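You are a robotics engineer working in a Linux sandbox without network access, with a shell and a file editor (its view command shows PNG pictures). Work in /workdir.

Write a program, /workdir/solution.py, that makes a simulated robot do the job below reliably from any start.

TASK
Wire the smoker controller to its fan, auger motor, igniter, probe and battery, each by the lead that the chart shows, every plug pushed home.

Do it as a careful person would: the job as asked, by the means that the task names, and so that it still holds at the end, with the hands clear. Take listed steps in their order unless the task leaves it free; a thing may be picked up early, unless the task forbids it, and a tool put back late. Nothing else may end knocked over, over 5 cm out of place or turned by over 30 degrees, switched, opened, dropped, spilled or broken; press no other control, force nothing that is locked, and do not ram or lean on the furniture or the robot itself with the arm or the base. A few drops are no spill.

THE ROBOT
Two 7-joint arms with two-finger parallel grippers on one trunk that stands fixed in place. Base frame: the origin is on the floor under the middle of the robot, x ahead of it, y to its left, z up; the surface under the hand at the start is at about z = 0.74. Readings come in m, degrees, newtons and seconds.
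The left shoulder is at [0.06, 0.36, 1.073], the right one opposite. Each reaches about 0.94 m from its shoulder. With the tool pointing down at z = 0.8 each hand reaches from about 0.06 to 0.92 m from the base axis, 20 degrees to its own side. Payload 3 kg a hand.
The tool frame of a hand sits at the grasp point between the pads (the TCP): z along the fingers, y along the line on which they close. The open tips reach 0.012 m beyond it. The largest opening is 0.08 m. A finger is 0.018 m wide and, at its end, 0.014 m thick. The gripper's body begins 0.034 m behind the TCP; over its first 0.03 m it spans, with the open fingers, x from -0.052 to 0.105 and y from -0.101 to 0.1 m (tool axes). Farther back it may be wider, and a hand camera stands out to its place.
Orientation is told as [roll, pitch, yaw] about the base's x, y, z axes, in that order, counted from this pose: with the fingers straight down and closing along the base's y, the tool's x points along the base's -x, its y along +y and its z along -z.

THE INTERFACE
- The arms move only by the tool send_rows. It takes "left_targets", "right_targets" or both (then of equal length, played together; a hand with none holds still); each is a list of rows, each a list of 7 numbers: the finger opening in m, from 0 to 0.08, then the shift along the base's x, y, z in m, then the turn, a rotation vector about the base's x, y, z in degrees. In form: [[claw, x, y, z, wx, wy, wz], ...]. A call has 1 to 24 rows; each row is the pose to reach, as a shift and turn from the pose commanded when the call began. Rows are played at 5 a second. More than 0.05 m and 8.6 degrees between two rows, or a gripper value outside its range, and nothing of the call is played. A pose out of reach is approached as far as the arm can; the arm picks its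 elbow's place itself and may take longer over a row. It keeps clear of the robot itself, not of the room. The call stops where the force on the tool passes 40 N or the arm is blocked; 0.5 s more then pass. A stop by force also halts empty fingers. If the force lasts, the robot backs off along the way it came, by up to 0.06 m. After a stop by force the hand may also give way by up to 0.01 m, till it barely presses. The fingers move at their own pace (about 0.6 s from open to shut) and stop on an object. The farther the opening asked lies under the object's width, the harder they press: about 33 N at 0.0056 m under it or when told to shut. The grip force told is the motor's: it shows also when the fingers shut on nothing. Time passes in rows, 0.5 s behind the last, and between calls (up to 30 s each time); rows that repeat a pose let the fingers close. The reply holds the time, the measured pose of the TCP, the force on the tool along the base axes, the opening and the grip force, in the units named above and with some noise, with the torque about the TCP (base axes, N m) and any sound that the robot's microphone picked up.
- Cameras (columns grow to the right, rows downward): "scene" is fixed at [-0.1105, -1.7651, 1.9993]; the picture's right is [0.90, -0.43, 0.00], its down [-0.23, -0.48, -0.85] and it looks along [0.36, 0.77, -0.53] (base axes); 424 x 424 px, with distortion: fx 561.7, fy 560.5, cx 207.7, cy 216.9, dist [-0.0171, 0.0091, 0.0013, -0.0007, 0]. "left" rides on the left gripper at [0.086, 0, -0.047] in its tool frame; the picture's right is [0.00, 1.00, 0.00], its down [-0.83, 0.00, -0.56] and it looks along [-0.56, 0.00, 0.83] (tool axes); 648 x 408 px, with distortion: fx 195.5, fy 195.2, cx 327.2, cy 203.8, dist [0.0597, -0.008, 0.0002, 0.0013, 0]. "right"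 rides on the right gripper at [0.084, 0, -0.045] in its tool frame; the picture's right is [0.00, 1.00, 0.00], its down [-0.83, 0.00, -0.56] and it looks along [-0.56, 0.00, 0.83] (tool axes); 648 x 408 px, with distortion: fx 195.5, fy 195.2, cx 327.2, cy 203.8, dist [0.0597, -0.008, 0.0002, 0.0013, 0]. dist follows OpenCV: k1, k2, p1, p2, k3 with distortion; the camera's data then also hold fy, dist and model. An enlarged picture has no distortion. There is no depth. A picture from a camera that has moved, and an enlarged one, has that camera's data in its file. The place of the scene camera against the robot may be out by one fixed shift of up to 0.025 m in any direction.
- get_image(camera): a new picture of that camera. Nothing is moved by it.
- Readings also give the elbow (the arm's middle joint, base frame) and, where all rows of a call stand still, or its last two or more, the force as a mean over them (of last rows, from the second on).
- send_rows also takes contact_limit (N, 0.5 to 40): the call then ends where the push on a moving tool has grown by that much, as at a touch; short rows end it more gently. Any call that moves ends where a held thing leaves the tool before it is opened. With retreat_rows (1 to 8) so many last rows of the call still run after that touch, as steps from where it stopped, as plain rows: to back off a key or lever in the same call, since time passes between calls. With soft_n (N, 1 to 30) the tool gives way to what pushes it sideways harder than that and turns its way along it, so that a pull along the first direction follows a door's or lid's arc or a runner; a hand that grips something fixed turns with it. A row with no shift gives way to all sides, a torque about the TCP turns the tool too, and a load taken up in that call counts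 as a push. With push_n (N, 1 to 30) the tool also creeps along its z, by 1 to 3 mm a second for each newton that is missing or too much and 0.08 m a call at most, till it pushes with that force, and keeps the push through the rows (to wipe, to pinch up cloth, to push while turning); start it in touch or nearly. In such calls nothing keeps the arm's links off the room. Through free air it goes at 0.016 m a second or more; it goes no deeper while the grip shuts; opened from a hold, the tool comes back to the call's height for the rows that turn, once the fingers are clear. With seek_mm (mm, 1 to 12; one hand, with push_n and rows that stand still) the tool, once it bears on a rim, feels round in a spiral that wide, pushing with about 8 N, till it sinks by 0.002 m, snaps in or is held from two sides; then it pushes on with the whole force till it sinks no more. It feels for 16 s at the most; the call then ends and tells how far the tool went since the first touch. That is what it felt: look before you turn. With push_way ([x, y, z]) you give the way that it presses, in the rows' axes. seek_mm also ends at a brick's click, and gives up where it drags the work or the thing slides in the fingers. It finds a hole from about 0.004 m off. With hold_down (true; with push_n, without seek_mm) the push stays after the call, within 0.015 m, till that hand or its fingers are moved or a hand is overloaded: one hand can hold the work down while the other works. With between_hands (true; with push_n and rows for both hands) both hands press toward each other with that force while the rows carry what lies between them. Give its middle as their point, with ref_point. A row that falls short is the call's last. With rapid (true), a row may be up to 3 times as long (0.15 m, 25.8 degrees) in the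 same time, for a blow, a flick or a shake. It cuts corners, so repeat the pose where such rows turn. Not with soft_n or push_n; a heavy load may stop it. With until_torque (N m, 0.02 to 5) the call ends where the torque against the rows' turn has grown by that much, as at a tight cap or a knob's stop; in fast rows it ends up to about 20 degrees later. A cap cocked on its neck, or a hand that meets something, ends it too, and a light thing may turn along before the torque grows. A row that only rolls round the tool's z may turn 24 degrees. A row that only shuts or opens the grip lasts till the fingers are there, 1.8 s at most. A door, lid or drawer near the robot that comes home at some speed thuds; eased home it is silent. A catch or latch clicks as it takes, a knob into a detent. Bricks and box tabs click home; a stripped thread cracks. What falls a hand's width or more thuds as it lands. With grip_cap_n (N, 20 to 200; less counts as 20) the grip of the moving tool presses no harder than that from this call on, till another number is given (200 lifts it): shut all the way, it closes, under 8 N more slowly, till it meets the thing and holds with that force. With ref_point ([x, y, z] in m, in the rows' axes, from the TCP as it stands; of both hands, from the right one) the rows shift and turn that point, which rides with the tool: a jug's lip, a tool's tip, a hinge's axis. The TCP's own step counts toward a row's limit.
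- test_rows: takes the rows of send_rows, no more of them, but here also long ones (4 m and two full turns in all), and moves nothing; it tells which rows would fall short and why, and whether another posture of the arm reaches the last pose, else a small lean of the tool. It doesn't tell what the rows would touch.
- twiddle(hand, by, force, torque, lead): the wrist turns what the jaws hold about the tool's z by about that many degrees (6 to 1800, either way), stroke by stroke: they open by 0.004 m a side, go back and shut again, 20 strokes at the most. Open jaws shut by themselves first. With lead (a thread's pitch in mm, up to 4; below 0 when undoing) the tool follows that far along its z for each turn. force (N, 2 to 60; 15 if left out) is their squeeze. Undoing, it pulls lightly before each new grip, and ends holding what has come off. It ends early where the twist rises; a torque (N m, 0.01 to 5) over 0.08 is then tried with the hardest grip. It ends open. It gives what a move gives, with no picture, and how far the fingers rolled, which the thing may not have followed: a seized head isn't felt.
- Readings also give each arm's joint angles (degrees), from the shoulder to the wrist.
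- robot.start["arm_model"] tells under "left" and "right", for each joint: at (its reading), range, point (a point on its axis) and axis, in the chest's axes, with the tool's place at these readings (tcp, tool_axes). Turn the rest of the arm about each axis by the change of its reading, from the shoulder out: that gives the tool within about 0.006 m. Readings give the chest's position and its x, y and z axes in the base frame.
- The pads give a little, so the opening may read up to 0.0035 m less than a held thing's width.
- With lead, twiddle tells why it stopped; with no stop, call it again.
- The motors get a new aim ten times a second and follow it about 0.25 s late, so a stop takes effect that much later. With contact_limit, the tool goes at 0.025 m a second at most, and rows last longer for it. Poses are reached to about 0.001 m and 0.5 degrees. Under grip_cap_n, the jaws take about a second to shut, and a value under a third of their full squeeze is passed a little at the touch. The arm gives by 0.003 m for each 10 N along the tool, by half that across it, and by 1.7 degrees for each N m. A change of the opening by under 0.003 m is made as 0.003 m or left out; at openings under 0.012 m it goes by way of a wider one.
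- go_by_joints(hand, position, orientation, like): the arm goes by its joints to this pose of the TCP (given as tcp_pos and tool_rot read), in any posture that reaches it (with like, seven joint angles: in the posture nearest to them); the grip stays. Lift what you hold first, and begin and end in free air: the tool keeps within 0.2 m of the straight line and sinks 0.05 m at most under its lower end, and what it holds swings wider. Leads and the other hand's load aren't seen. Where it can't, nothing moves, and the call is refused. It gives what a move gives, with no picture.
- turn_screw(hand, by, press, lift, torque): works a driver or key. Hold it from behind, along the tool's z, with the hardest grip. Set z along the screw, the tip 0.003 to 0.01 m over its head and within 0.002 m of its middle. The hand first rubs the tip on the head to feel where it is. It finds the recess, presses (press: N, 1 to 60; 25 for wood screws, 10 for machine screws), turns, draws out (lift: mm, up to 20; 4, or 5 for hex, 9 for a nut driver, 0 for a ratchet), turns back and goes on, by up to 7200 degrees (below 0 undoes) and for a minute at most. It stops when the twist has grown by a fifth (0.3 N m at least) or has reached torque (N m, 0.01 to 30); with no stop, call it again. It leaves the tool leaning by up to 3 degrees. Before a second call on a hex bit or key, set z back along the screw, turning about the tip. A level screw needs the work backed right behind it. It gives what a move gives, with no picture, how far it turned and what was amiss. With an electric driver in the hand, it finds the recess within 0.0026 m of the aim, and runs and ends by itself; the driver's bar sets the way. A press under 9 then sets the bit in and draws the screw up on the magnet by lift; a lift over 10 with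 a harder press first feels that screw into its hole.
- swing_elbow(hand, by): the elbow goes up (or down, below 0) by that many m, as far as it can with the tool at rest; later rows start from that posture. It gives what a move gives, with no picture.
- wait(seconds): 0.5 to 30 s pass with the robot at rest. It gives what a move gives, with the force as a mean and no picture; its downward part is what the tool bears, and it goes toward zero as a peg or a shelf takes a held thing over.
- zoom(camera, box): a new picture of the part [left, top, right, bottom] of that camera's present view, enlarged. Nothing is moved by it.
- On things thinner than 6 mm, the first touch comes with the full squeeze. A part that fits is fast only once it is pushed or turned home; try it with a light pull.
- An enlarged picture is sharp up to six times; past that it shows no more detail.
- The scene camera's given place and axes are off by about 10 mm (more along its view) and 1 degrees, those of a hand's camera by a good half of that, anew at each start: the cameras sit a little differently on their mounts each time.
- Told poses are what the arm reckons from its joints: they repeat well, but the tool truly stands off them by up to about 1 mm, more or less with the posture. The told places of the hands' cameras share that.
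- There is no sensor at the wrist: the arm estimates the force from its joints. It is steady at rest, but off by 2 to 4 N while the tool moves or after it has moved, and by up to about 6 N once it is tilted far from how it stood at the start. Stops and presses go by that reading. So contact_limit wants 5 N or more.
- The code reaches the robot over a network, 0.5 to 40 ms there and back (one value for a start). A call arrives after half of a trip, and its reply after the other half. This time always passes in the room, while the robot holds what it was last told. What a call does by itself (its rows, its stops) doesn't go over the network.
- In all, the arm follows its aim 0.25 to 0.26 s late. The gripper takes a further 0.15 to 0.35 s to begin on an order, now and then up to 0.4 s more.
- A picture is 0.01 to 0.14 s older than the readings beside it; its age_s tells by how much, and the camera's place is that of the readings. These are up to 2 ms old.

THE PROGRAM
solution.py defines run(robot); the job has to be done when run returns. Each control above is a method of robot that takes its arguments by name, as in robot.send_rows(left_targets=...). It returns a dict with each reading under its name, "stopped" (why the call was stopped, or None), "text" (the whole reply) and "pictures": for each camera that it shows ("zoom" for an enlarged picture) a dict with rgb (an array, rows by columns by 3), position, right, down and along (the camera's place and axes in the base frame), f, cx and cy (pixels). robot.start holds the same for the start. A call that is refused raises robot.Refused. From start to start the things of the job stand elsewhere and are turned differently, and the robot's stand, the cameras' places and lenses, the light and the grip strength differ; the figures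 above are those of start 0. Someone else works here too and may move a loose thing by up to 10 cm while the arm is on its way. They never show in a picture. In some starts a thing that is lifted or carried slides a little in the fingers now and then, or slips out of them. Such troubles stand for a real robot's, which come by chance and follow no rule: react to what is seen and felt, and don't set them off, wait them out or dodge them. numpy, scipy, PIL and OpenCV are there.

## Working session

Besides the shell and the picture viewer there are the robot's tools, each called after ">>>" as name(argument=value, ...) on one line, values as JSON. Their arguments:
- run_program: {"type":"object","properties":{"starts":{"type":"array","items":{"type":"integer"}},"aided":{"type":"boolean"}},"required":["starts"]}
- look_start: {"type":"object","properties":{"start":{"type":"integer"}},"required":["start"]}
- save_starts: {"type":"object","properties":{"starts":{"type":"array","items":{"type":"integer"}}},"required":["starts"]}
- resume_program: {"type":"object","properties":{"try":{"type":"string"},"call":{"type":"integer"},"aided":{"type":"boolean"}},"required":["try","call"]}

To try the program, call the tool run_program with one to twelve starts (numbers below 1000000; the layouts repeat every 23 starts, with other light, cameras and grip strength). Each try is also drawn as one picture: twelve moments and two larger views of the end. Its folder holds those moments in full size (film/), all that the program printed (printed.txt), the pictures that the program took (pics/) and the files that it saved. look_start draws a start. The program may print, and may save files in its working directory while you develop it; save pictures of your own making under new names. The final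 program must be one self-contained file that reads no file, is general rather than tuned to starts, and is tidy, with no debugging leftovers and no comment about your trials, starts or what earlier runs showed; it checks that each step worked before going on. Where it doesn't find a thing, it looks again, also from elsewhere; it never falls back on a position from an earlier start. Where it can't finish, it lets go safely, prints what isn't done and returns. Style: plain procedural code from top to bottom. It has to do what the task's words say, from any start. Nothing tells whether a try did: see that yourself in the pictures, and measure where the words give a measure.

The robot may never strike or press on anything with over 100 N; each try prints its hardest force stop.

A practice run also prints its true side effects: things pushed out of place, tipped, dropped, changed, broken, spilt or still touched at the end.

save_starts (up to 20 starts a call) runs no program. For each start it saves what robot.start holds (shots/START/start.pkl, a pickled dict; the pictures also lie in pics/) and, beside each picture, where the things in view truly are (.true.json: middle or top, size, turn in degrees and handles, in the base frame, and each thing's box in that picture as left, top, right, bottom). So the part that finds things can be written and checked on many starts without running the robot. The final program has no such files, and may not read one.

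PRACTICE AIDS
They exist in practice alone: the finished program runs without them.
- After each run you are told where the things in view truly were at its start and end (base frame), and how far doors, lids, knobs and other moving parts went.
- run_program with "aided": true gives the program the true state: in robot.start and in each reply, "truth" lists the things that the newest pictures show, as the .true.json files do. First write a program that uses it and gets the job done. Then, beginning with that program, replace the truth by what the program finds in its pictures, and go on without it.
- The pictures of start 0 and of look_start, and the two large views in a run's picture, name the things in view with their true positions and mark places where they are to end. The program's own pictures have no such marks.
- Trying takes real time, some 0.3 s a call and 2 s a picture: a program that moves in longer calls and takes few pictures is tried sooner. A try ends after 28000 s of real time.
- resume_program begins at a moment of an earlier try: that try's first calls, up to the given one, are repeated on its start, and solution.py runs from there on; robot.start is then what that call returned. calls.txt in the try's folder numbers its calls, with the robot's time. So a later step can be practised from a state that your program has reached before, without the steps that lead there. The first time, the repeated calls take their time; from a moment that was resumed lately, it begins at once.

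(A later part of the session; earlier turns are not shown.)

```bash
cd /workdir; cat src/g_act.py src/h_insert.py src/z_run.py
```

```text
# ---------------------------------------------------------------- taking and putting down

def at_height(job, start, height):
    return shifted(start, UP * (job.table + height - start[2]))


def parked(job, hand):
    return pose([0.55, 0.55 * SIDE[hand], job.table + 0.3], 0, 0)


def hover_over(job, hand, target):
    """Bring a hand high over a pose, with the other one out of its way."""
    other, goal = HANDS[hand == "left"], at_height(job, target, HOVER)
    return move(job, {hand: [goal], other: [parked(job, other)]}, settle=1) or move(job, {hand: [goal]}, settle=1)


def rise(job, hand):
    """Let go and lift the hand clear of everything."""
    set_fingers(job, hand, max(job.opening[hand], PLUG_OPENING + 0.002))
    start = job.aim[hand]
    back = -job.inward * np.clip(0.06 - panel_place(job, start[:3])[0], 0, 0.04)
    top = at_height(job, shifted(start, back), max(HOVER, start[2] - job.table))
    move(job, {hand: [shifted(start, UP * 0.025 + 0.1 * back), top]}, STEADY)


def touch_down(job, hand, goal, depth):
    """Lower a hand to a pose at the table, at a crawl for the last part."""
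    steps = steps_through(job.aim[hand], [shifted(goal, UP * 0.018)], SLOW)
    steps += steps_through(steps[-1], [shifted(goal, UP * 0.004)], 0.005)
    return play(job, {hand: steps + steps_through(steps[-1], [shifted(goal, -UP * depth)], 0.002)})


def close_look(job, scene, grip, half):
    """Renew the map around a grip from the hand above it. Gives the view, and that part of the map."""
    view = look(job, grip.hand, corners(grip.place, job.left * half * 1.1, job.inward * half * 1.1))
    points = table_grid(job)
    rows, columns = np.nonzero(np.abs(points - grip.place)[..., :2].max(axis=2) < half)
    part = np.s_[rows.min():rows.max() + 1, columns.min():columns.max() + 1]
    image, inside = resample(view, points[part])
    shares = lead_shares(job, image, ground_of(image, 60))
    scene.shares[(..., *part)] = np.where(inside, shares, scene.shares[(..., *part)])
    return view, shares, points[part]


def aim_at_plug(job, scene, grip):
    """From two heights, see exactly how a plug lies and aim the grip at it. Tells whether that worked."""
    high, shares, points = close_look(job, scene, grip, 0.06)
    plugs = [plug for plug in find_plugs(job, high, shares, grip.lead, points)
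             if plug.score > 0.55 and np.linalg.norm(plug.middle - grip.place) < 0.018]
    if not plugs:
        return False
    plug, views = max(plugs, key=lambda plug: plug.score), [high]
    while True:
        plug = fit_plug(job, views, plug)
        grips = [other for other in plug_grips(job, scene, plug) if other.hand == grip.hand]
        if plug.score < 0.6 or not grips or abs(grips[0].pose[3] - grip.pose[3]) > 30:
            return False
        grip.pose = grips[0].pose
        if len(views) == 2:
            grip.pose[2] += max(plug.middle[2] - job.table - PLUG_RADIUS - 0.003, 0.0)
            return True
        if not move(job, {grip.hand: [at_height(job, grip.pose, 0.07)]}, STEADY, settle=1):
            return False
        views.append(look(job, grip.hand, corners(plug.middle, job.left * 0.035, job.inward * 0.035, UP * 0.02)))


def aim_at_cable(job, scene, grip):
    """From straight above, see exactly where a cable can be pinched and aim the grip there. Tells whether that worked."""
    lie = scene.lies[grip.lead]
    _, shares, points = close_look(job, scene, grip, 0.06)
    places = points[::2, ::2][cv2.blur(shares[grip.lead], (3, 3))[::2, ::2] > 0.38]
    if len(places) == 0 or (lie.anchor is None and np.median(cKDTree(lie.points).query(places)[0]) > 0.008):
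        return False
    places = places[np.linalg.norm(places - grip.place, axis=1) < 0.025]
    if len(places) == 0:
        return False
    chosen, turns = (values.ravel() for values in np.meshgrid(range(len(places)), np.arange(-20.0, 21.0, 5.0)))
    poses, openings, costs = pinch_costs(job, scene, grip.lead, places[chosen], grip.pose[3] + turns)
    costs += 15 * np.linalg.norm(places[chosen] - grip.place, axis=1) + 0.004 * np.abs(turns)
    best = np.argmin(np.where(in_reach(job, grip.hand, poses), costs, np.inf))
    if not costs[best] < 5:
        return False
    grip.goal[3] += turns[best]
    grip.pose, job.opening[grip.hand] = poses[best], openings[best]
    return move(job, {grip.hand: [at_height(job, grip.pose, HOVER - 0.03), at_height(job, grip.pose, 0.06)]}, STEADY)


def holding(job, grip):
    width = job.reading[grip.hand + "_width"]
    return 0.0008 < width < 0.0048 if grip.plug is None else 0.0095 < width < 0.0145


def take(job, scene, grip):
    """Carry out a grip and lift it a little. Tells whether the hand holds; if not, it is clear again."""
    hand, planned = grip.hand, grip.pose.copy()
    job.opening[hand] = grip.opening
    aim = aim_at_cable if grip.plug is None else aim_at_plug
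    if hover_over(job, hand, grip.pose) and aim(job, scene, grip) and touch_down(job, hand, grip.pose, 0.0012):
        set_fingers(job, hand, 0.0)
        if holding(job, grip) and move(job, {hand: [at_height(job, grip.pose, 0.06)]}, STEADY) and holding(job, grip):
            return True
    job.failed.append(planned)
    rise(job, hand)
    return False


def carry(job, grip, waypoints, speed=STEADY):
    """Take what is held through the waypoints, bent off the panel where the hand needs it. Tells whether it still holds."""
    steps = np.array(steps_through(job.aim[grip.hand], waypoints, speed))
    short = np.maximum(0.02 - clearance(job, steps, job.home), 0) * (steps[:, 2] < job.table + HOVER)
    return move(job, {grip.hand: list(shifted(steps, -np.outer(short, job.inward)))}) and holding(job, grip)


def move_lead(job, scene, grip):
    """Lift a loose lead until it hangs free, and lay it down with its legs trailing."""
    if not take(job, scene, grip):
        return
    legs, top = grip.hang * direction(grip.pointing), grip.hang + 0.045
    descent = [at_height(job, shifted(grip.goal, legs * along), TOUCH + grip.hang * up)
               for along, up in ((0.92, 0.95), (0.55, 0.68), (0.2, 0.32), (0.0, 0.1))]
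    over = at_height(job, shifted(grip.goal, legs), top)
    if (move(job, {grip.hand: [at_height(job, grip.pose, top)]}, STEADY) and holding(job, grip)
            and carry(job, grip, [over], 0.035) and carry(job, grip, descent)):
        touch_down(job, grip.hand, grip.goal, -0.004)
    rise(job, grip.hand)


def lay_end(job, grip, goal):
    """Carry the held end of a lead over to a pose at the table, and let go there."""
    height = np.clip(grip.beyond + 0.02, CARRY, 0.14)
    if carry(job, grip, [at_height(job, job.aim[grip.hand], height), at_height(job, goal, height), at_height(job, goal, 0.05)]):
        touch_down(job, grip.hand, goal, -0.003)
    rise(job, grip.hand)


# ---------------------------------------------------------------- plugging in

def sight_socket(job, grip, socket):
    """With the held plug just under a socket, see both. Gives the pose that brings the plug home, or None."""
    hand = grip.hand
    if not move(job, {hand: [shifted(socket_pose(job, socket, 0.026), -UP * 0.02)]}, STEADY, settle=2):
        return None
    now = measured_pose(job, hand)
    view = look(job, hand, corners(now[:3], job.left * 0.025, UP * 0.026))
    rings = on_plane(view, find_rings(view, job.sockets[socket], job.left, 0.016, 0.016, 0.00025), job.sockets[socket], job.inward)
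    ring = rings[0] if len(rings) == 1 else job.sockets[socket]
    print('   ring', len(rings), np.round((ring - job.sockets[socket]) * 1000, 1), 'lag', np.round((now - job.aim[hand])[:3] * 1000, 1))
    return shifted(socket_pose(job, socket, 0.0), ring - job.sockets[socket])


def push(job, hand, home, past):
    """Aim a hand so far past the pose that brings its plug home. Gives how far past that it gets."""
    play(job, {hand: steps_through(job.aim[hand], [shifted(home, job.inward * past)], 0.0025)})
    depth = (measured_pose(job, hand) - home)[:3] @ job.inward
    print('   push %.0f depth %.1f' % (past * 1000, depth * 1000), force_on(job, hand), job.heard, job.reading[hand + '_width'])
    return depth


def ease_off(job, hand):
    """Take the push off a hand, where it stands."""
    lag = (measured_pose(job, hand) - job.aim[hand])[:3] @ job.inward
    move(job, {hand: [shifted(job.aim[hand], lag * job.inward)]}, CREEP)


def push_in(job, hand, home):
    """Push harder and harder while the pin goes in. Tells whether the plug snapped home."""
    move(job, {hand: [shifted(home, -job.inward * 0.026), shifted(home, -job.inward * 0.014)]}, SLOW)
    job.heard = ""
    if push(job, hand, home, -0.004) < -0.0068:
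        return False
    for past in (0.001, 0.005, 0.008):
        push(job, hand, home, past)
        if "snap" in job.heard or force_on(job, hand) @ job.inward < -24:
            break
    return "snap" in job.heard


def plug_in(job, scene, grip, socket):
    """Bring the held plug to a socket and push it home; if that fails, lay it down where it was."""
    hand = grip.hand
    start, goal = at_height(job, job.aim[hand], CARRY), at_height(job, socket_pose(job, socket, 0.045), CARRY)
    turned = start + (goal - start) * min(0.12 / np.linalg.norm((goal - start)[:3]), 1.0)
    turned[3] = goal[3]
    if carry(job, grip, [start, turned, goal]):
        for _ in range(2):
            home = sight_socket(job, grip, socket)
            if home is None or not holding(job, grip):
                break
            if push_in(job, hand, home):
                job.home.add(socket)
                ease_off(job, hand)
                rise(job, hand)
                return
            move(job, {hand: [shifted(home, -job.inward * 0.026)]}, 0.008)
    if holding(job, grip):
        lay_end(job, grip, grip.pose)
    else:
        rise(job, hand)


# ---------------------------------------------------------------- the job

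def make_room(job, scene):
    """Move one loose lead that is in the way of the present one, or about to fall. Tells whether there was one."""
    present = scene.lies[job.lead]
    waiting = [lie for lie in scene.lies[job.lead + 1:] if lie and lie.anchor is None]
    options = []
    for lie in waiting:
        blocks = in_front_of(job, job.lead, lie.course).mean() + in_front_of(job, job.lead, lie.bend) > 0.2
        if present and present.anchor is None:
            blocks = blocks or lies_on(job, scene, lie, present)
        else:
            blocks = False
        if (blocks or edge_margin(job, lie.course) < 0.005) and job.moves[lie.lead] < 3:
            grip = lifting_grip(job, scene, lie)
            if grip and grip.cost < 20:
                covers = sum(lies_on(job, scene, other, lie) for other in waiting if other is not lie)
                options.append((grip.cost + 1.5 * covers + job.moves[lie.lead], grip))
    if options:
        grip = min(options, key=lambda option: option[0])[1]
        job.moves[grip.lead] += 1
        move_lead(job, scene, grip)
    return bool(options)


def advance(job, scene):
    """Plug in one end of the present lead, or else lay it so that this can be done next."""
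    lie = scene.lies[job.lead]
    if lie is None:
        return
    options = [(grip.cost + misfit(job, scene, lie, grip, socket), grip, socket)
               for plug in lie.plugs for grip in plug_grips(job, scene, plug)
               for socket in open_sockets(job, job.lead) if grip.hand in hands_for(job, [socket])]
    cost, grip, socket = min(options, key=lambda option: option[0], default=(np.inf, None, None))
    print('   direct %.2f' % cost)
    if cost > 1.0 + 0.6 * job.moves[job.lead]:
        better = lifting_grip(job, scene, lie, 0.03 * (job.moves[job.lead] > 1)) if lie.anchor is None \
            else sweeping_grip(job, scene, lie)
        if better and better.cost < 20:
            job.moves[job.lead] += 1
            if lie.anchor is None:
                move_lead(job, scene, better)
            elif take(job, scene, better):
                lay_end(job, better, better.goal)
            return
    if grip and take(job, scene, grip):
        plug_in(job, scene, grip, socket)
        job.moves[job.lead] *= socket not in job.home


def wire(job, lead):
    """Connect one port of the controller to its device."""
    job.lead, job.failed, job.moves = lead, [], [0] * len(PORTS)
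    for _ in range(14):
        if not open_sockets(job, lead):
            return
        scene = map_table(job, look_at_table(job))
        if not make_room(job, scene):
            advance(job, scene)


def run(robot):
    chest = np.array(robot.start["chest position"])
    job = SimpleNamespace(robot=robot, reading=robot.start, heard="", aim={}, opening=dict.fromkeys(HANDS, 0.08),
                          mount={hand: read_mount(robot.start, hand) for hand in HANDS}, home=set(),
                          shoulder={hand: chest + robot.start["arm_model"][hand]["point"][0] for hand in HANDS},
                          free=(BOARD_EDGE, 0.34, 0.7, -0.7))
    job.aim = {hand: measured_pose(job, hand) for hand in HANDS}
    find_controller(job)
    job.ports = read_labels(job, calibrate(job))
    job.colours = read_chart(job)
    measure_table(job, look_at_table(job))
    for lead in range(len(PORTS)):
        wire(job, lead)
        if open_sockets(job, lead):
            break
    map_table(job, look_at_table(job))
    print("HOME", sorted(job.home), job.reading["t"])
```

```bash
cd /workdir; cat dev/log.py dev/trace.py dev/brief.py dev/seq.py dev/lib.py tmp/s1.py dev/mk.sh; ls runs | tail -12
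```

```text
# ======== dev logging
import pickle, os, time
_look = look
LOG = []
def look(job, hand, points):
    view = _look(job, hand, points)
    import inspect
    view.tag = inspect.stack()[1].function
    view.index = len(LOG)
    view.t = job.reading['t']
    os.makedirs('v', exist_ok=True)
    cv2.imwrite('v/%03d.png' % view.index, view.rgb[..., ::-1])
    LOG.append({k: v for k, v in vars(view).items() if k != 'rgb'} | {'aim': job.aim[hand].copy(), 'width': job.reading[hand + '_width']})
    pickle.dump((LOG, {k: v for k, v in vars(job).items() if k not in ('robot', 'reading', 'mount', 'map')},
                 {h: {k: (v if k != 'lens' else {a: b for a, b in v.items() if a != 'rgb'}) for k, v in vars(m).items()} for h, m in job.mount.items()}), open('log.pkl', 'wb'))
    return view
# ======== dev tracing
import io, builtins
np.set_printoptions(precision=3, suppress=True, linewidth=200)
NAMES = ['orange', 'red', 'purple', 'green', 'white']
_out = open('trace.txt', 'w', buffering=1)
_print = builtins.print
def print(*a):
    _print(*a, file=_out)
    if a and str(a[0]).startswith(('HOME', 'Not')): _print(*a)
def _pp(job, p):
    o, l, u = panel_place(job, p[:3]); return '(%.3f %+.3f h%.0f)' % (o, l, p[3])
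NCALL = [0]
class _R:
    def __init__(s, r): s._r = r; s.start = r.start; s.Refused = r.Refused
    def __getattr__(s, n):
        f = getattr(s._r, n)
        def g(**k):
            NCALL[0] += 1
            return f(**k)
        return g
_run = run
def run(robot):
    return _run(_R(robot))
_call = call
def call(job, control, **k):
    r = _call(job, control, **k)
    h = [l for l in r['text'].splitlines() if l.startswith('heard') and 'snap' not in l or 'short' in l]
    if r['stopped'] or h: print('   !! #%d t%.0f' % (NCALL[0], r['t']), (r['stopped'] or '')[:140], [x[:170] for x in h])
    return r
_move = move
def move(job, paths, *a, **k):
    ok = _move(job, paths, *a, **k)
    if not ok: print('   move failed', inspect.stack()[1].function, {h: np.round((job.aim[h] - p[-1]) * [1000, 1000, 1000, 1, 1, 1]) for h, p in paths.items()})
    return ok
import inspect
_map = map_table
def map_table(job, views):
    scene = _map(job, views)
    print('SURVEY #%d v%d t%.0f lead %s home %s' % (NCALL[0], views[0].index, job.reading['t'], NAMES[job.lead], sorted(job.home)),
          ' '.join(NAMES[p.lead][0] + _pp(job, np.r_[p.middle, p.heading]) for ps in scene.plugs for p in ps))
    return scene
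_take = take
def take(job, scene, g):
    print(' take', inspect.stack()[1].function, NAMES[g.lead], g.hand, 'body' if g.plug else 'cable s=%.2f o=%.3f' % (g.beyond, g.opening), _pp(job, g.pose), 'cost %.2f' % g.cost, '#%d v%d' % (NCALL[0], len(LOG)))
    if hasattr(g, 'goal'): print('   place', _pp(job, np.r_[g.goal[:3], getattr(g, 'pointing', g.goal[3])]), 'hand %.0f' % g.goal[3])
    m = _take(job, scene, g)
    if not m: print('   -> None')
    return m
_fit = fit_plug
def fit_plug(job, views, plug):
    q = _fit(job, views, plug)
    if q.score < 0.85 or abs(q.middle[2] - job.table - PLUG_RADIUS) > 0.003 and len(views) > 1: print('   fit%d dz %.1f tilt %.0f score %.2f' % (len(views), (q.middle[2] - job.table - PLUG_RADIUS) * 1000, q.tilt, q.score))
    return q
_sf = set_fingers
def set_fingers(job, hand, o):
    w = _sf(job, hand, o)
    if o == 0: print('   shut w=%.4f z=%.1f F' % (w, (measured_pose(job, hand)[2] - job.table - TOUCH) * 1000), force_on(job, hand))
    return w
_pi = plug_in
def plug_in(job, scene, g, s):
    print('   plug_in socket', s, '#%d v%d' % (NCALL[0], len(LOG))); return _pi(job, scene, g, s)
# compact trace: brief.py RUN [first survey] [last]
import sys,re
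L=open('/workdir/runs/%s/trace.txt'%sys.argv[1]).read().splitlines()
a=int(sys.argv[2]) if len(sys.argv)>2 else 0; b=int(sys.argv[3]) if len(sys.argv)>3 else 999
n=-1; out=''
for l in L:
    if l.startswith('SURVEY'):
        n+=1
        if a<=n<=b: out+='\n%d %s %s:'%(n,l.split()[1],l.split()[5][0])
        continue
    if not a<=n<=b: continue
    w=l.split()
    if w[0]=='direct': out+=' d'+w[1]
    elif w[0]=='take': out+=' | %s %s %s %s c%s'%(w[1][:4],w[2][0],w[3][0].upper(),('body' if w[4]=='body' else w[5]),w[w.index('cost')+1])
    elif w[0]=='shut': out+=(' %s %s'%(w[1],w[2]) if abs(float(w[2][2:]))>1.5 or not(0.002<float(w[1][2:])<0.0032 or 0.011<float(w[1][2:])<0.0126) else '')
    elif w[0]=='plug_in': out+=' ->%s %s'%(w[2],w[4])
    elif w[0]=='push': 
        f=re.search(r'\[ *(-?[\d.]+)',l).group(1); out+=' %s:%s/%.0f%s'%(w[1],w[3],-float(f),' SNAP' if 'snap' in l else '')
    elif w[0]=='!!':
        m=re.search(r'at (\d+) N',l); out+=' !!%s %s'%(w[1],m.group(1)+'N' if m else ' '.join(w[3:])[:90])
    elif w[0] in('place','ring'): pass
    else: out+=' '+' '.join(w)[:70]
print(out)
# usage: seq.py RUN first last [step mm] -> tmp/m.png : top-down mosaics of the surveys with the actions that followed
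exec(open('/workdir/dev/lib.py').read())
import re
run=sys.argv[1]; job,V=load(run)
first,last=int(sys.argv[2]),int(sys.argv[3]); mm=float(sys.argv[4]) if len(sys.argv)>4 else 2.0
L,R=(float(sys.argv[5]),float(sys.argv[6])) if len(sys.argv)>5 else (0.56,-0.52)
lines=open('/workdir/runs/%s/trace.txt'%run).read().splitlines()
S=[i for i,l in enumerate(lines) if l.startswith('SURVEY')]
def mosaic(views):
    st=mm/1000
    pts=grid(on_panel(job,-0.01,L,0.003-SOCKET_HEIGHT),-job.left*st,-job.inward*st,int((L-R)/st),int(0.31/st))
    out=np.zeros((*pts.shape[:2],3),np.uint8); near=np.full(pts.shape[:2],np.inf)
    for v in views:
        im,ins=resample(v,pts,cv2.GaussianBlur(v.rgb,(0,0),0.5*mm)); d=np.where(ins,np.linalg.norm(pts-v.origin,axis=2),np.inf)
        out[d<near]=im[d<near]; near=np.minimum(near,d)
    return out
def px(o,l): return (int((L-l)*1000/mm),int((o+0.01)*1000/mm))
ims=[]
for n in range(first,min(last+1,len(S))):
    i=S[n]; v=int(re.search(r' v(\d+)',lines[i]).group(1)); im=mosaic(V[v:v+4])
    txt='%d v%d'%(n,v)
    for l in lines[i+1:S[n+1] if n+1<len(S) else None]:
        m=re.search(r'\(([\d.]+) ([+-][\d.]+) h(-?\d+)\)',l)
        if m and (l.startswith(' take') or l.startswith('   place')):
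            o,a,h=map(float,m.groups()); c=(255,255,0) if l.startswith(' take') else (0,255,255)
            p=px(o,a); q=px(o-0.03*np.cos(np.radians(h)),a+0.03*np.sin(np.radians(h)))
            cv2.circle(im,p,3,c,1); cv2.line(im,p,q,c,1)
            if l.startswith(' take'): txt+=' '+' '.join(l.split()[2:5])
        if 'plug_in' in l: txt+=' ->'+l.split()[2]
        if 'snap' in l: txt+=' OK'
        if 'thud' in l: txt+=' THUD'
        if '-> None' in l: txt+=' none'
    cv2.putText(im,txt,(2,im.shape[0]-4),0,0.45,(255,255,255),1)
    ims.append(np.pad(im,((1,1),(1,1),(0,0))))
cols=max(1,1650//ims[0].shape[1]); cols=min(cols,len(ims))
while len(ims)%cols: ims.append(ims[0]*0)
cv2.imwrite('/workdir/tmp/m.png',np.vstack([np.hstack(ims[k:k+cols]) for k in range(0,len(ims),cols)])[...,::-1])
print(len(S),'surveys')
import pickle,glob,sys,os
exec(''.join(open(f).read() for f in sorted(glob.glob('/workdir/src/[a-y]_*.py'))))
sys.path.insert(0,'/workdir/dev')
from mont import mont
np.set_printoptions(precision=4,suppress=True,linewidth=200)
class View(SimpleNamespace):
    @property
    def rgb(self):
        if '_rgb' not in self.__dict__: self._rgb=cv2.imread('%s/v/%03d.png'%(self.run,self.index))[...,::-1].copy()
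        return self._rgb
def load(run):
    if not os.path.isdir(run): run='/workdir/runs/'+run
    L,j,m=pickle.load(open(run+'/log.pkl','rb'))
    job=SimpleNamespace(**j); job.mount={h:SimpleNamespace(**v) for h,v in m.items()}
    V=[View(run=run,**l) for l in L]
    for v in V: place_camera(v,job.mount[v.hand].error)
    return job,V
def show(ims,cols=4,w=480,labels=None,flip=False,out='/workdir/tmp/m.png'):
    o=[]
    for k,im in enumerate(ims):
        im=(im[::-1,::-1] if flip else im).copy()
        if labels is not None: cv2.putText(im,str(labels[k]),(4,int(22*im.shape[1]/w)),0,0.6*im.shape[1]/w,(255,255,0),max(1,int(1.5*im.shape[1]/w)))
        o.append(im)
    mont(o,cols,out,w)
exec(open('/workdir/dev/lib.py').read())
job,V=load(sys.argv[1]); idx=eval(sys.argv[2])
cols=int(sys.argv[3]) if len(sys.argv)>3 else 4
w=int(sys.argv[4]) if len(sys.argv)>4 else 400
show([V[i].rgb for i in idx],cols,w,['%d %s'%(i,V[i].tag[:8]) for i in idx],flip=len(sys.argv)>5)
#!/bin/bash
# usage: mk.sh [experiment file]  -> solution.py with dev logging
cd /workdir
if [ -n "$1" ]; then cat src/[a-y]_*.py dev/log.py $1 > solution.py; else cat src/[a-z]_*.py dev/log.py dev/trace.py > solution.py; fi
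python3 -m py_compile solution.py && echo built
010_start0
011_start0
012_start0
012_start13
012_start17
012_start2
013_start0
013_start13
013_start16
013_start17
013_start2
013_start4
```

```bash
cd /workdir; for s in 0 2 4 13 16 17; do echo "== $s"; python3 dev/brief.py 013_start$s; done
```

```text
== 0

0 #39 o: | move r R s=0.19 c1.44
1 #56 o: | move g L s=0.23 c0.86
2 #73 o: d0.91 | adva o R body c0.00 ->0 v42 -4:-6.0/8 1:-1.6/10 SNAP
3 #95 o: dinf | adva o R s=0.09 c1.60
4 #111 o: d0.00 | adva o L body c0.00 ->5 v54 -4:-6.8/8 -4:-6.5/6 1:-2.4/8 SNAP
5 #137 r: d6.01 | move r R s=0.22 c0.70
6 #154 r: d0.20 | adva r R body c0.00 ->1 v67 -4:-6.1/8 1:-1.8/8 5:0.1/19 8:1.1/22 -4:-5.0/2 1:-2.6/8 5:0.1/19 8:1.8/21
7 #187 r: d0.30 | adva r R body c0.00 ->1 v75 -4:-5.4/6 1:-1.9/12 5:0.8/15 8:2.8/19 SNAP
8 #210 r: d0.00 | adva r L body c0.00 ->6 v82 -4:-6.9/7 -4:-6.7/7 1:-2.2/10 SNAP
9 #236 p: | move w R s=0.22 c0.54
10 #253 p: d2.50 | move p R s=0.25 c0.30
11 #270 p: d0.00 | adva p R body c0.00 fit2 dz -3.0 tilt 2 score 0.91 ->3 v100 -4:-6.8/8 1:-1.7/12 5:1.5/13 SNAP
12 #292 p: d0.00 | adva p R body c0.00 fit2 dz -3.4 tilt 2 score 0.90 ->7 v107 -4:-6.3/7 1:-3.2/14 5:-1.9/21 8:1.9/21 SNAP
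13 #315 g: d2.94 | move g L s=0.24 c2.20
14 #332 g: d2.01 | move g R s=0.23 c0.25
15 #349 g: d0.00 | adva g R body c0.00 -> None
16 #358 g: d0.80 | adva g R body c0.00 ->8 v129 -4:-4.4/1 1:-1.3/6 5:2.3/10 8:4.3/14 SNAP
17 #381 g: dinf | adva g R s=0.08 c1.33 w=0.0000 z=3.9 -> None
18 #393 g: dinf
19 #398 g: dinf | adva g R s=0.04 c1.25
20 #413 g: d0.00 | adva g R body c0.00 ->2 v150 -4:-4.8/3 1:-4.7/20 5:-4.6/32 -4:-4.8/2 1:-4.8/20 5:-4.7/32
21 #444 g: d0.00 | adva g R body c0.00 ->2 v158 -4:-5.0/2 1:-4.7/20 5:-4.6/32 -4:-4.5/4 1:-4.4/17 5:-4.3/31
22 #475 g: dinf | adva g R s=0.08 c0.81
23 #490 g: d0.00 | adva g R body c0.00 ->2 v171 -4:-4.9/0 1:-4.5/18 5:-4.0/28 -4:-4.7/2 1:-3.9/17 5:-3.3/29
24 #521 g: d0.00 | adva g R body c0.00 ->2 v179 -4:-5.7/6 1:-5.6/22 5:-4.5/30 -4:-4.4/2 1:-3.0/12 5:0.5/14 8:1.4/24
25 #553 g: d0.00 | adva g R body c0.00 ->2 v187 -4:-5.1/3 1:-5.1/20 5:-3.0/27 -4:-4.1/2 1:-2.8/14 5:-2.4/25
26 #584 g: d0.00 | adva g R body c0.00 ->2 v195 -4:-6.2/7 1:-6.1/24 !!#598 43N 5:-4.9/2 !!#599 46N 8:-3.3/6 -4:-3.0/2 1:-0.3/8 5:0.5/19 8:1.6/27
27 #617 g: HOME [0, 1, 3, 5, 6, 7, 8] 789.9
== 2

0 #39 o: | move p R s=0.23 c0.29
1 #56 o: | move w R s=0.23 c0.53
2 #73 o: | move g L s=0.23 c0.74
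3 #90 o: | move r L s=0.22 c1.24
4 #107 o: | move r R s=0.22 c1.07
5 #124 o: | move r R s=0.23 c0.74
6 #141 o: dinf | move o L s=0.22 c0.41
7 #158 o: d0.00 | adva o L body c0.00 ->5 v67 -4:-5.7/6 1:-3.4/16 5:0.4/17 SNAP
8 #180 o: d0.00 | adva o L body c0.00 ->0 v74 -4:-6.5/7 1:-3.3/14 5:-0.8/18 SNAP
9 #202 r: d1.26 | move r R s=0.23 c0.46
10 #219 r: d1.55 | adva r L body c0.00 ->1 v86 -4:-5.4/4 1:-3.0/12 5:1.1/11 SNAP
11 #241 r: dinf | adva r L s=0.11 c1.04 w=0.0032 z=0.2 !!#248 53N move failed carry {'left': array([ 68., -148., 57., -89., -1., 0.])}
12 #255 r: dinf
13 #260 r: dinf
14 #265 r: dinf
15 #270 r: dinf
16 #275 r: dinf
17 #280 r: dinf
18 #285 r: dinf
19 #290 r: dinf
20 #295 r: dinf
21 #300 r: dinf
22 #305 r: dinf
23 #310 r: HOME [0, 1, 5] 362.4
== 4

0 #39 o: | move r R s=0.22 c1.06
1 #56 o: | move g L s=0.22 c1.63
2 #73 o: d0.99 | adva o L body c0.29 ->0 v42 -4:-5.8/7 1:-3.2/16 5:1.0/15 SNAP
3 #95 o: d4.20 | adva o L body c1.03
4 #111 o: d4.20 | adva o L s=0.05 c0.84
5 #127 o: d0.00 | adva o L body c0.00 ->5 v60 -4:-6.2/6 1:-3.8/15 5:0.7/15 SNAP
6 #149 r: | move w R s=0.21 c1.35
7 #166 r: dinf | move r R s=0.22 c0.44
8 #183 r: d1.60 | adva r R body c0.20 ->1 v77 -4:-3.5/-1 1:-3.3/13 5:-3.2/26 -4:-3.6/-1 1:-3.4/14 5:-3.4/27
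9 #214 r: d0.59 | adva r R body c0.59 -> None
10 #223 r: d2.06 | move r R s=0.22 c0.37 w=0.0019 z=-0.2
11 #240 r: d0.69 | adva r R body c0.69 w=0.0111 z=3.5 ->1 v95 -4:-5.5/3 1:-5.4/19 5:-4.8/26 -4:-4.7/1 1:-4.2/16 5:-0.1/17 8:1.5/29
12 #272 r: d0.22 | adva r R body c0.22 ->1 v103 -4:-4.0/-2 1:-3.0/11 5:1.9/8 8:4.9/11 SNAP
13 #295 r: d0.00 | adva r L body c0.00 ->6 v110 -4:-5.3/4 1:-3.0/14 5:0.5/16 SNAP
14 #317 p: d0.80 | adva p R body c0.00 ->3 v117 -4:-6.4/8 1:-2.1/12 5:2.0/11 SNAP
15 #339 p: d0.20 | adva p R body c0.20 ->7 v124 -4:-7.4/12 -4:-6.2/9 1:-3.6/14 5:0.5/16 SNAP
16 #366 g: d3.05 | move g L s=0.17 c2.28
17 #383 g: dinf | move g R s=0.22 c0.38 w=0.0019 z=0.1
18 #400 g: d0.00 | adva g R body c0.00 ->8 v142 -4:-4.8/1 1:-1.2/6 5:2.6/10 SNAP
19 #422 g: d0.00 | adva g R body c0.00 ->2 v149 -4:-5.7/4 1:-5.2/19 5:0.0/17 8:0.1/26 -4:-4.7/2 1:-2.1/10 5:-1.0/17 8:0.2/27
20 #455 g: d0.00 | adva g R body c0.00 ->2 v157 -4:-4.6/0 1:-3.9/15 5:0.3/13 8:3.1/15 SNAP
21 #478 w: d1.41 | move w R s=0.22 c0.22 w=0.0019 z=-0.0
22 #495 w: d1.40 | adva w R body c0.00 fit2 dz -74.6 tilt 11 score 0.71 w=0.0000 z=-0.2 -> None
23 #508 w: d2.90 | move w R s=0.22 c0.20 w=0.0019 z=-0.2
24 #525 w: d2.90 | move w R s=0.20 c0.16
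25 #542 w: d1.40 | adva w R body c0.00 fit2 dz -35.5 tilt -17 score 0.70 ->9 v185 -4:-4.1/1 1:0.8/1 5:5.1/0 8:7.9/0 -4:-4.4/-2 1:0.3/1 5:4.9/1 8:7.9/0
26 #575 w: d0.22 | adva w R body c0.00 fit2 dz -83.1 tilt 2 score 0.66 -> None
27 #586 w: d1.02 | adva w R body c0.00 fit2 dz -39.4 tilt -8 score 0.68 w=0.0109 z=0.1 ->9 v199 -4:-4.7/-0 1:0.5/1 5:5.1/1 8:7.7/1 -4:-3.7/0 1:0.8/-1 5:4.8/-0 8:7.6/0
28 #619 w: d0.44 | adva w R body c0.00 fit2 dz -46.1 tilt 8 score 0.80 w=0.0042 z=-0.1 -> None
29 #632 w: d1.25 | adva w R body c0.00 fit2 dz -70.6 tilt -3 score 0.65 w=0.0000 z=-0.0 -> None
30 #645 w: d1.98 | adva w R body c1.53 fit2 dz -27.6 tilt -11 score 0.77 ->9 v219 -4:-3.9/-2 1:0.5/1 5:5.2/-0 8:7.5/-0 -4:-3.7/0 1:0.8/1 5:4.6/1 8:7.5/-0
31 #678 w: d1.15 | adva w R body c0.00 fit2 dz -73.1 tilt 8 score 0.69 w=0.0000 z=-0.1 -> None
32 #691 w: d1.87 | adva w R body c1.52 fit2 dz -31.7 tilt -3 score 0.79 ->9 v233 -4:-4.3/0 1:0.6/-1 5:5.3/-0 8:7.9/-1 -4:-4.2/-2 1:0.2/-2 5:4.9/-2 8:7.7/-2
33 #724 w: d1.82 | adva w R body c1.52 fit2 dz -33.8 tilt -4 score 0.78 ->9 v241 -4:-4.5/0 1:1.3/-1 5:4.6/-1 8:7.9/0 -4:-4.1/2 1:1.3/-0 5:5.0/-0 8:7.8/-1
34 #757 w: d1.13 | adva w R body c0.05 fit2 dz -44.8 tilt -23 score 0.64 w=0.0042 z=0.1 -> None
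35 #770 w: HOME [0, 1, 2, 3, 5, 6, 7, 8] 983.1
== 13

0 #39 o: | move w R s=0.22 c0.72
1 #56 o: | move r L s=0.23 c1.04
2 #73 o: | move p R s=0.22 c1.32 w=0.0062 z=0.1 -> None
3 #85 o: | move g L s=0.22 c1.53
4 #102 o: | move p R s=0.22 c1.14 w=0.0060 z=-0.1 -> None
5 #114 o: d0.91 | adva o L body c0.21 ->0 v57 -4:-6.0/6 1:-3.3/13 5:0.8/13 SNAP
6 #136 o: d4.05 | adva o L s=0.07 c0.74 w=0.0000 z=0.7 -> None
7 #148 o: d4.01 | adva o L s=0.08 c0.93 w=0.0000 z=0.6 -> None
8 #160 o: d4.00 | adva o L body c1.08
9 #176 o: d4.21 | adva o L body c1.28
10 #192 o: d4.20 | adva o L body c1.27
11 #208 o: d4.00 | adva o L s=0.06 c0.69
12 #223 o: d0.00 | adva o L body c0.00 ->5 v97 -4:-5.6/5 1:-2.8/13 5:1.0/16 SNAP
13 #245 r: d1.02 | move r L s=0.23 c0.40
14 #262 r: d0.53 | adva r R body c0.53 w=0.0117 z=2.9 ->1 v109 -4:-3.9/1 1:-2.1/9 5:-1.5/20 8:-0.2/27 -4:-4.2/1 1:0.6/2 5:3.0/8 8:4.2/11
15 #296 r: d1.00 | adva r R body c0.81 w=0.0101 z=7.1 !!#303 stopped in row 2 (right hand): the held thing left the tool; the commanded pose is now the move failed take {'right': array([-1., 0., -3., -0., -0., 0.])} -> None
16 #310 r: d4.23 | move r L s=0.23 c0.52
17 #327 r: d0.20 | adva r R body c0.20 ->1 v128 -4:-5.9/7 1:-2.1/11 5:2.2/10 SNAP
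18 #349 r: dinf | adva r R body c0.62
19 #365 r: d0.00 | adva r L body c0.00 ->6 v141 -4:-5.2/7 1:-2.9/16 5:1.5/13 SNAP
20 #387 p: | move g R s=0.23 c0.63
21 #404 p: | move g R s=0.22 c0.66
22 #421 p: dinf | move p R s=0.22 c0.34 w=0.0057 z=-0.3 -> None
23 #433 p: dinf | move p L s=0.22 c0.64 w=0.0062 z=-0.7 -> None
24 #445 p: dinf | move p R s=0.20 c0.94 w=0.0053 z=-0.1 -> None
25 #457 p: d0.00 | adva p R body c0.00 fit1 dz -55.8 tilt 28 score 0.85 fit2 dz -24.9 tilt 49 score 0.84 w=0.0044 z=-0.3 -> None
26 #470 p: d0.70 | adva p R body c0.00 fit2 dz -14.5 tilt 45 score 0.79 w=0.0041 z=-0.4 -> None
27 #483 p: d2.20 | adva p R body c1.50 fit2 dz -17.8 tilt 51 score 0.84 w=0.0041 z=-0.3 -> None
28 #496 p: dinf | move p R s=0.22 c0.56 w=0.0057 z=-0.1 -> None
29 #508 p: dinf | move p R s=0.22 c0.64 w=0.0069 z=-0.1 -> None
30 #520 p: dinf | move p R s=0.20 c0.81 w=0.0046 z=-0.2
31 #537 p: d2.12 | adva p R body c1.32 w=0.0000 z=11.0 -> None
32 #550 p: d3.56 | adva p R body c2.76 w=0.0000 z=10.3 -> None
33 #563 p: d3.11 | adva p R body c3.11 fit2 dz -3.2 tilt 4 score 0.94 -> None
34 #574 p: HOME [0, 1, 5, 6] 791.9
== 16

0 #39 o: | move r R s=0.23 c0.85
1 #56 o: | move g L s=0.23 c1.34
2 #73 o: | move w R s=0.22 c1.56
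3 #90 o: dinf | move o R s=0.24 c1.11 w=0.0117 z=3.6 -> None
4 #102 o: | move p R s=0.20 c1.55
5 #119 o: | move p L s=0.23 c0.49
6 #136 o: | move p R s=0.23 c0.54
7 #153 o: d2.75 | move o L s=0.22 c0.77
8 #170 o: d0.07 | adva o L body c0.00 ->5 v72 -4:-6.4/7 1:-2.6/12 5:-0.6/19 SNAP
9 #192 o: d0.00 | adva o L body c0.00 ->0 v79 -4:-5.7/4 1:-2.4/11 5:0.1/16 SNAP
10 #214 r: d3.38 | move r R s=0.22 c0.59
11 #231 r: d0.12 | adva r L body c0.00 ->1 v91 -4:-5.3/6 1:-3.3/13 5:0.5/18 SNAP
12 #253 r: d0.00 | adva r L body c0.00 ->6 v98 -4:-4.8/5 1:-1.9/11 5:0.9/17 SNAP
13 #275 p: d1.35 | move p R s=0.22 c0.24
14 #292 p: d0.00 | adva p R body c0.00 ->3 v110 -4:-7.6/12 -4:-6.8/11
15 #319 p: d0.00 | adva p R body c0.00 ->3 v118 -4:-8.4/15 -4:-7.7/13
16 #346 p: d0.00 | adva p R body c0.00 ->3 v126 -4:-9.3/16 -4:-9.1/14
17 #373 p: d0.00 | adva p R body c0.00 ->3 v134 -4:-8.3/12 -4:-8.7/14
18 #400 p: d0.04 | adva p R body c0.04 ->3 v142 -4:-8.8/16 -4:-9.0/16
19 #427 p: d0.00 | adva p R body c0.00 ->3 v150 -4:-8.7/14 -4:-8.4/14
20 #454 p: d0.00 | adva p R body c0.00 ->3 v158 -4:-8.9/16 -4:-8.8/16
21 #481 p: d0.00 | adva p R body c0.00 ->3 v166 -4:-8.6/14 -4:-7.5/14
22 #508 p: d0.00 | adva p R body c0.00 ->3 v174 -4:-8.0/13 -4:-7.8/12
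23 #535 p: d0.00 | adva p R body c0.00 ->3 v182 -4:-9.0/14 -4:-8.9/14
24 #562 p: d0.10 | adva p R body c0.10 ->3 v190 -4:-8.5/15 -4:-8.2/14
25 #589 p: d0.00 | adva p R body c0.00 ->3 v198 -4:-8.8/16 -4:-9.0/17
26 #616 p: d0.00 | adva p R body c0.00 ->3 v206 -4:-6.3/11 1:-2.6/12 5:-1.6/22 8:-0.1/28 -4:-7.0/9
27 #646 p: HOME [0, 1, 5, 6] 888.1
== 17

0 #39 o: | move r R s=0.22 c0.88
1 #56 o: | move g L s=0.21 c2.46
2 #73 o: | move g R s=0.21 c1.07
3 #90 o: | move w R s=0.21 c1.81 w=0.0032 z=0.1 !!#98 ['heard: thud']
4 #107 o: d1.50 | move o L s=0.23 c0.31
5 #124 o: d0.00 | adva o L body c0.00 ->5 v57 -4:-5.7/7 1:-2.3/10 5:-0.5/17 SNAP
6 #146 o: d0.00 | adva o L body c0.00 ->0 v64 -4:-6.1/5 1:-2.8/10 5:-0.4/16 SNAP
7 #168 r: dinf | move r R s=0.22 c0.54
8 #185 r: d0.17 | adva r L body c0.00 ->1 v76 -4:-8.1/12 -4:-8.0/9
9 #212 r: d0.21 | adva r L body c0.00 ->1 v84 -4:-7.2/9 -4:-7.4/9
10 #239 r: d0.20 | adva r L body c0.00 ->1 v92 -4:-6.6/9 1:-4.8/16 5:-0.9/16 SNAP
11 #261 r: d0.00 | adva r L body c0.00 ->6 v99 -4:-7.3/10 -4:-7.3/10
12 #288 r: d0.00 | adva r L body c0.00 ->6 v107 -4:-5.9/8 1:-3.8/13 5:-0.3/16 SNAP
13 #310 p: dinf | move p R s=0.23 c0.23 w=0.0022 z=1.6
14 #327 p: d0.35 | adva p L body c0.35 ->3 v119 -4:-5.7/4 1:-2.8/11 5:0.8/12 SNAP
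15 #349 p: d0.00 | adva p L body c0.00 ->7 v126 -4:-6.2/8 1:-4.2/15 5:0.4/14 SNAP
16 #371 g: d3.34 | move g R s=0.22 c1.20
17 #388 g: d1.44 | adva g R body c0.00 ->8 v138 -4:-7.0/10 -4:-7.2/11
18 #415 g: d1.46 | adva g R body c0.00 w=0.0115 z=1.7 ->8 v146 -4:-5.3/7 1:-2.1/13 5:1.0/16 SNAP
19 #437 g: dinf
20 #442 g: dinf
21 #447 g: dinf
22 #452 g: dinf
23 #457 g: dinf
24 #462 g: dinf
25 #467 g: dinf
26 #472 g: dinf
27 #477 g: dinf
28 #482 g: dinf
29 #487 g: dinf
30 #492 g: HOME [0, 1, 3, 5, 6, 7, 8] 599.3
```

```bash
cd /workdir; python3 tmp/s1.py 013_start16 "[72,79,91,98,110,111,118,126,134,142,206,207]" 4 400 f
```

```text
(no output)
```

View /workdir/tmp/m.png

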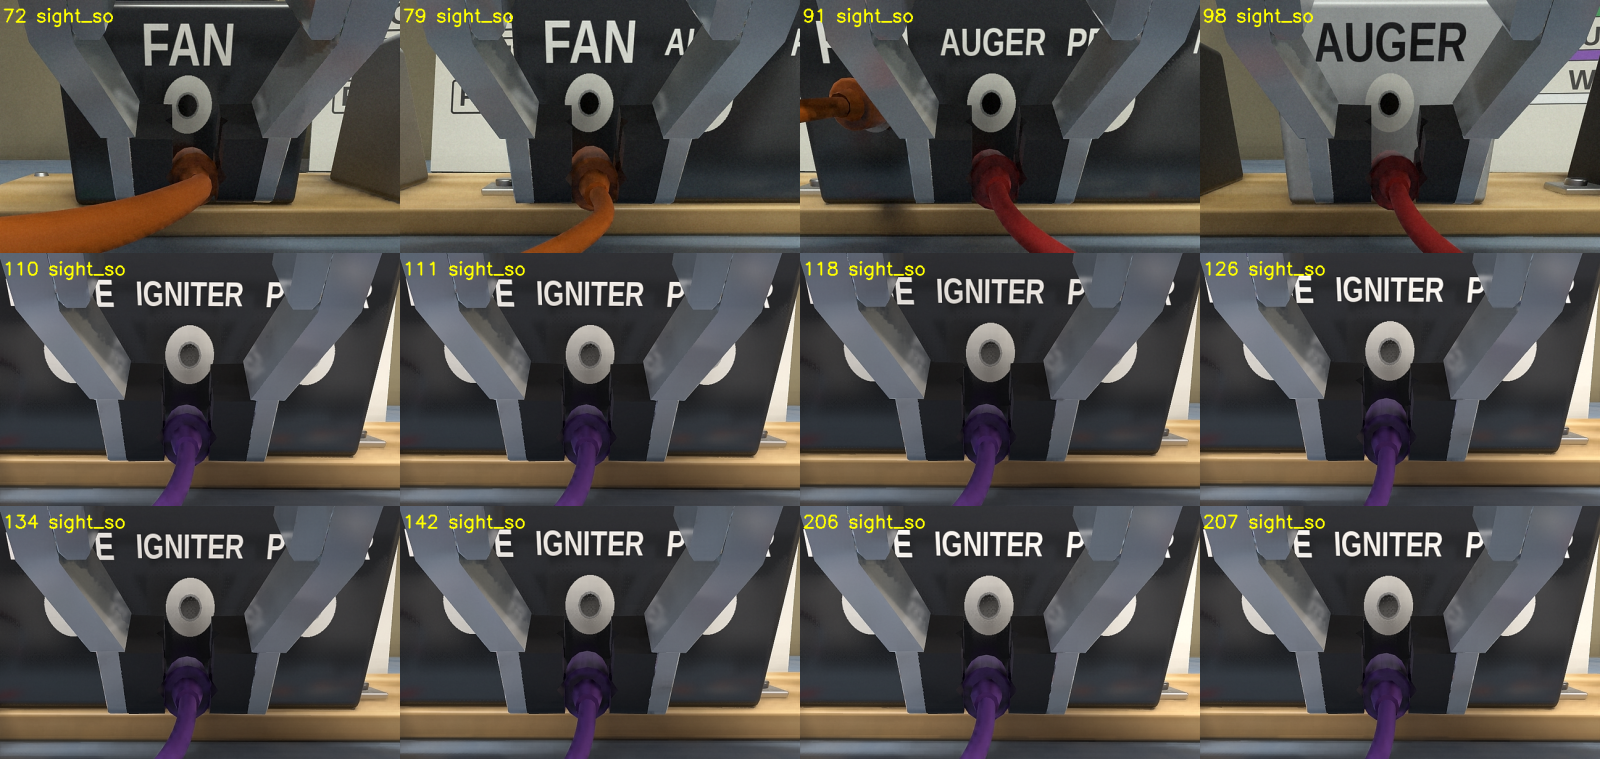

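```bash
cd /workdir; grep -E "plug_in|push|ring|shut" runs/013_start16/trace.txt | sed -n '12,75p' | cut -c1-110; echo; tail -12 runs/013_start16/trace.txt | cut -c1-140
```

```text
   push -4 depth -6.4 [-7.   0.9 -1.8]  0.0115
   push 1 depth -2.6 [-12.5   0.    1.6]  0.0115
   push 5 depth -0.6 [-18.7  -2.6   3. ] heard: snap 0.0115
   shut w=0.0118 z=0.1 F [-3.2  2.1  2.9]
   plug_in socket 0 #199 v79
   ring 1 [-0. -1.  0.] lag [ 0.  -0.4  0.3]
   push -4 depth -5.7 [-3.9  1.2 -1.2]  0.0117
   push 1 depth -2.4 [-10.8   1.7   0.1]  0.0117
   push 5 depth 0.1 [-16.4   2.8   3.3] heard: snap 0.0117
   shut w=0.0026 z=-0.3 F [0.2 1.6 0.8]
   shut w=0.0117 z=-0.0 F [-1.   0.8  1.4]
   plug_in socket 1 #238 v91
   ring 1 [-0.  -1.1  0.3] lag [0.3 0.4 0.5]
   push -4 depth -5.3 [-6.2  0.5  0.7]  0.0117
   push 1 depth -3.3 [-13.    1.8   0.5]  0.0117
   push 5 depth 0.5 [-18.1   3.    2. ] heard: snap 0.0117
   shut w=0.0118 z=-0.0 F [-1.   1.7  4. ]
   plug_in socket 6 #260 v98
   ring 1 [-0.  -0.5 -0.3] lag [ 0.1  0.4 -0.2]
   push -4 depth -4.8 [-5.   0.9  0.1]  0.0118
   push 1 depth -1.9 [-11.3  -0.6   2.1]  0.0118
   push 5 depth 0.9 [-16.9   0.9   1.6] heard: snap 0.0118
   shut w=0.0024 z=-0.6 F [2.1 0.7 0.2]
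   shut w=0.0115 z=-0.0 F [-0.2  0.4  3.4]
   plug_in socket 3 #299 v110
   ring 1 [ 0.   1.3 -0.6] lag [0.1 0.5 0.1]
   push -4 depth -7.6 [-12.1  -1.4   1.6]  0.0115
   ring 1 [ 0.   1.3 -0.6] lag [0.4 0.6 0.1]
   push -4 depth -6.8 [-10.9  -2.1   0.5]  0.0115
   shut w=0.0115 z=0.3 F [-0.5  0.3  4. ]
   plug_in socket 3 #326 v118
   ring 1 [ 0.   1.  -0.8] lag [ 0.1  0.8 -0. ]
   push -4 depth -8.4 [-14.9  -2.5   2.8]  0.0115
   ring 1 [ 0.   1.1 -0.8] lag [0.2 0.6 0.2]
   push -4 depth -7.7 [-13.2  -3.8   1.7]  0.0115
   shut w=0.0115 z=0.3 F [ 1.7 -0.5  2.9]
   plug_in socket 3 #353 v126
   ring 1 [ 0.   1.  -0.8] lag [-0.2  0.4 -0.4]
   push -4 depth -9.3 [-16.5  -2.6   3.5]  0.0115
   ring 1 [ 0.   1.  -0.8] lag [-0.   0.5 -0.1]
   push -4 depth -9.1 [-13.6  -1.8   1.8]  0.0115
   shut w=0.0115 z=0.2 F [-0.3  1.   3.1]
   plug_in socket 3 #380 v134
   ring 1 [ 0.   1.2 -0.7] lag [-0.2  0.3  0.1]
   push -4 depth -8.3 [-12.4  -3.2   2.1]  0.0115
   ring 1 [ 0.   1.1 -0.7] lag [-0.1  1.   0.1]
   push -4 depth -8.7 [-13.9  -2.4   1.1]  0.0115
   shut w=0.0115 z=0.1 F [ 1.5 -1.5  3.9]
   plug_in socket 3 #407 v142
   ring 1 [ 0.   1.2 -0.5] lag [ 0.2  0.3 -0.4]
   push -4 depth -8.8 [-16.  -3.   1.]  0.0115
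   ring 1 [ 0.   1.1 -0.7] lag [-0.3  1.   0.1]
   push -4 depth -9.0 [-15.9  -3.5   1.8]  0.0115
   shut w=0.0115 z=0.1 F [ 0.3 -0.6  4.1]
   plug_in socket 3 #434 v150
   ring 1 [ 0.   1.1 -0.6] lag [-0.3  0.7 -0.2]
   push -4 depth -8.7 [-14.3  -2.9   3.4]  0.0115
   ring 1 [ 0.   1.1 -0.6] lag [ 0.1  1.  -0.3]
   push -4 depth -8.4 [-13.8  -2.4   2.4]  0.0115
   shut w=0.0115 z=-0.1 F [ 1.2 -1.6  3.8]
   plug_in socket 3 #461 v158
   ring 1 [ 0.   1.1 -0.6] lag [ 0.2  0.6 -0.1]
   push -4 depth -8.9 [-16.3  -2.8   2.8]  0.0115
   ring 1 [ 0.   1.2 -0.6] lag [-0.1  0.6 -0.2]

 take advance purple right body (0.133 -0.142 h-96) cost 0.00 #616 v204
   shut w=0.0115 z=0.4 F [ 0.7 -0.5  3.1]
   plug_in socket 3 #623 v206
   ring 1 [ 0.   1.3 -0.5] lag [ 0.8  0.1 -0.3]
   push -4 depth -6.3 [-11.1  -3.1  -0.2]  0.0115
   push 1 depth -2.6 [-11.9  -3.5  -2.3]  0.0115
   push 5 depth -1.6 [-21.5  -6.2   1.3]  0.0115
   push 8 depth -0.1 [-27.6  -7.3   3.4]  0.0115
   ring 1 [ 0.   1.2 -0.4] lag [ 0.4 -0.1 -0.2]
   push -4 depth -7.0 [-9.1 -0.5 -0.8]  0.0115
SURVEY #646 v208 t888 lead purple home [0, 1, 5, 6] p(0.133 -0.153 h-96) p(0.180 -0.153 h-84) g(0.213 +0.399 h-156) g(0.154 +0.453 h-120) w(
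HOME [0, 1, 5, 6] 888.1
```

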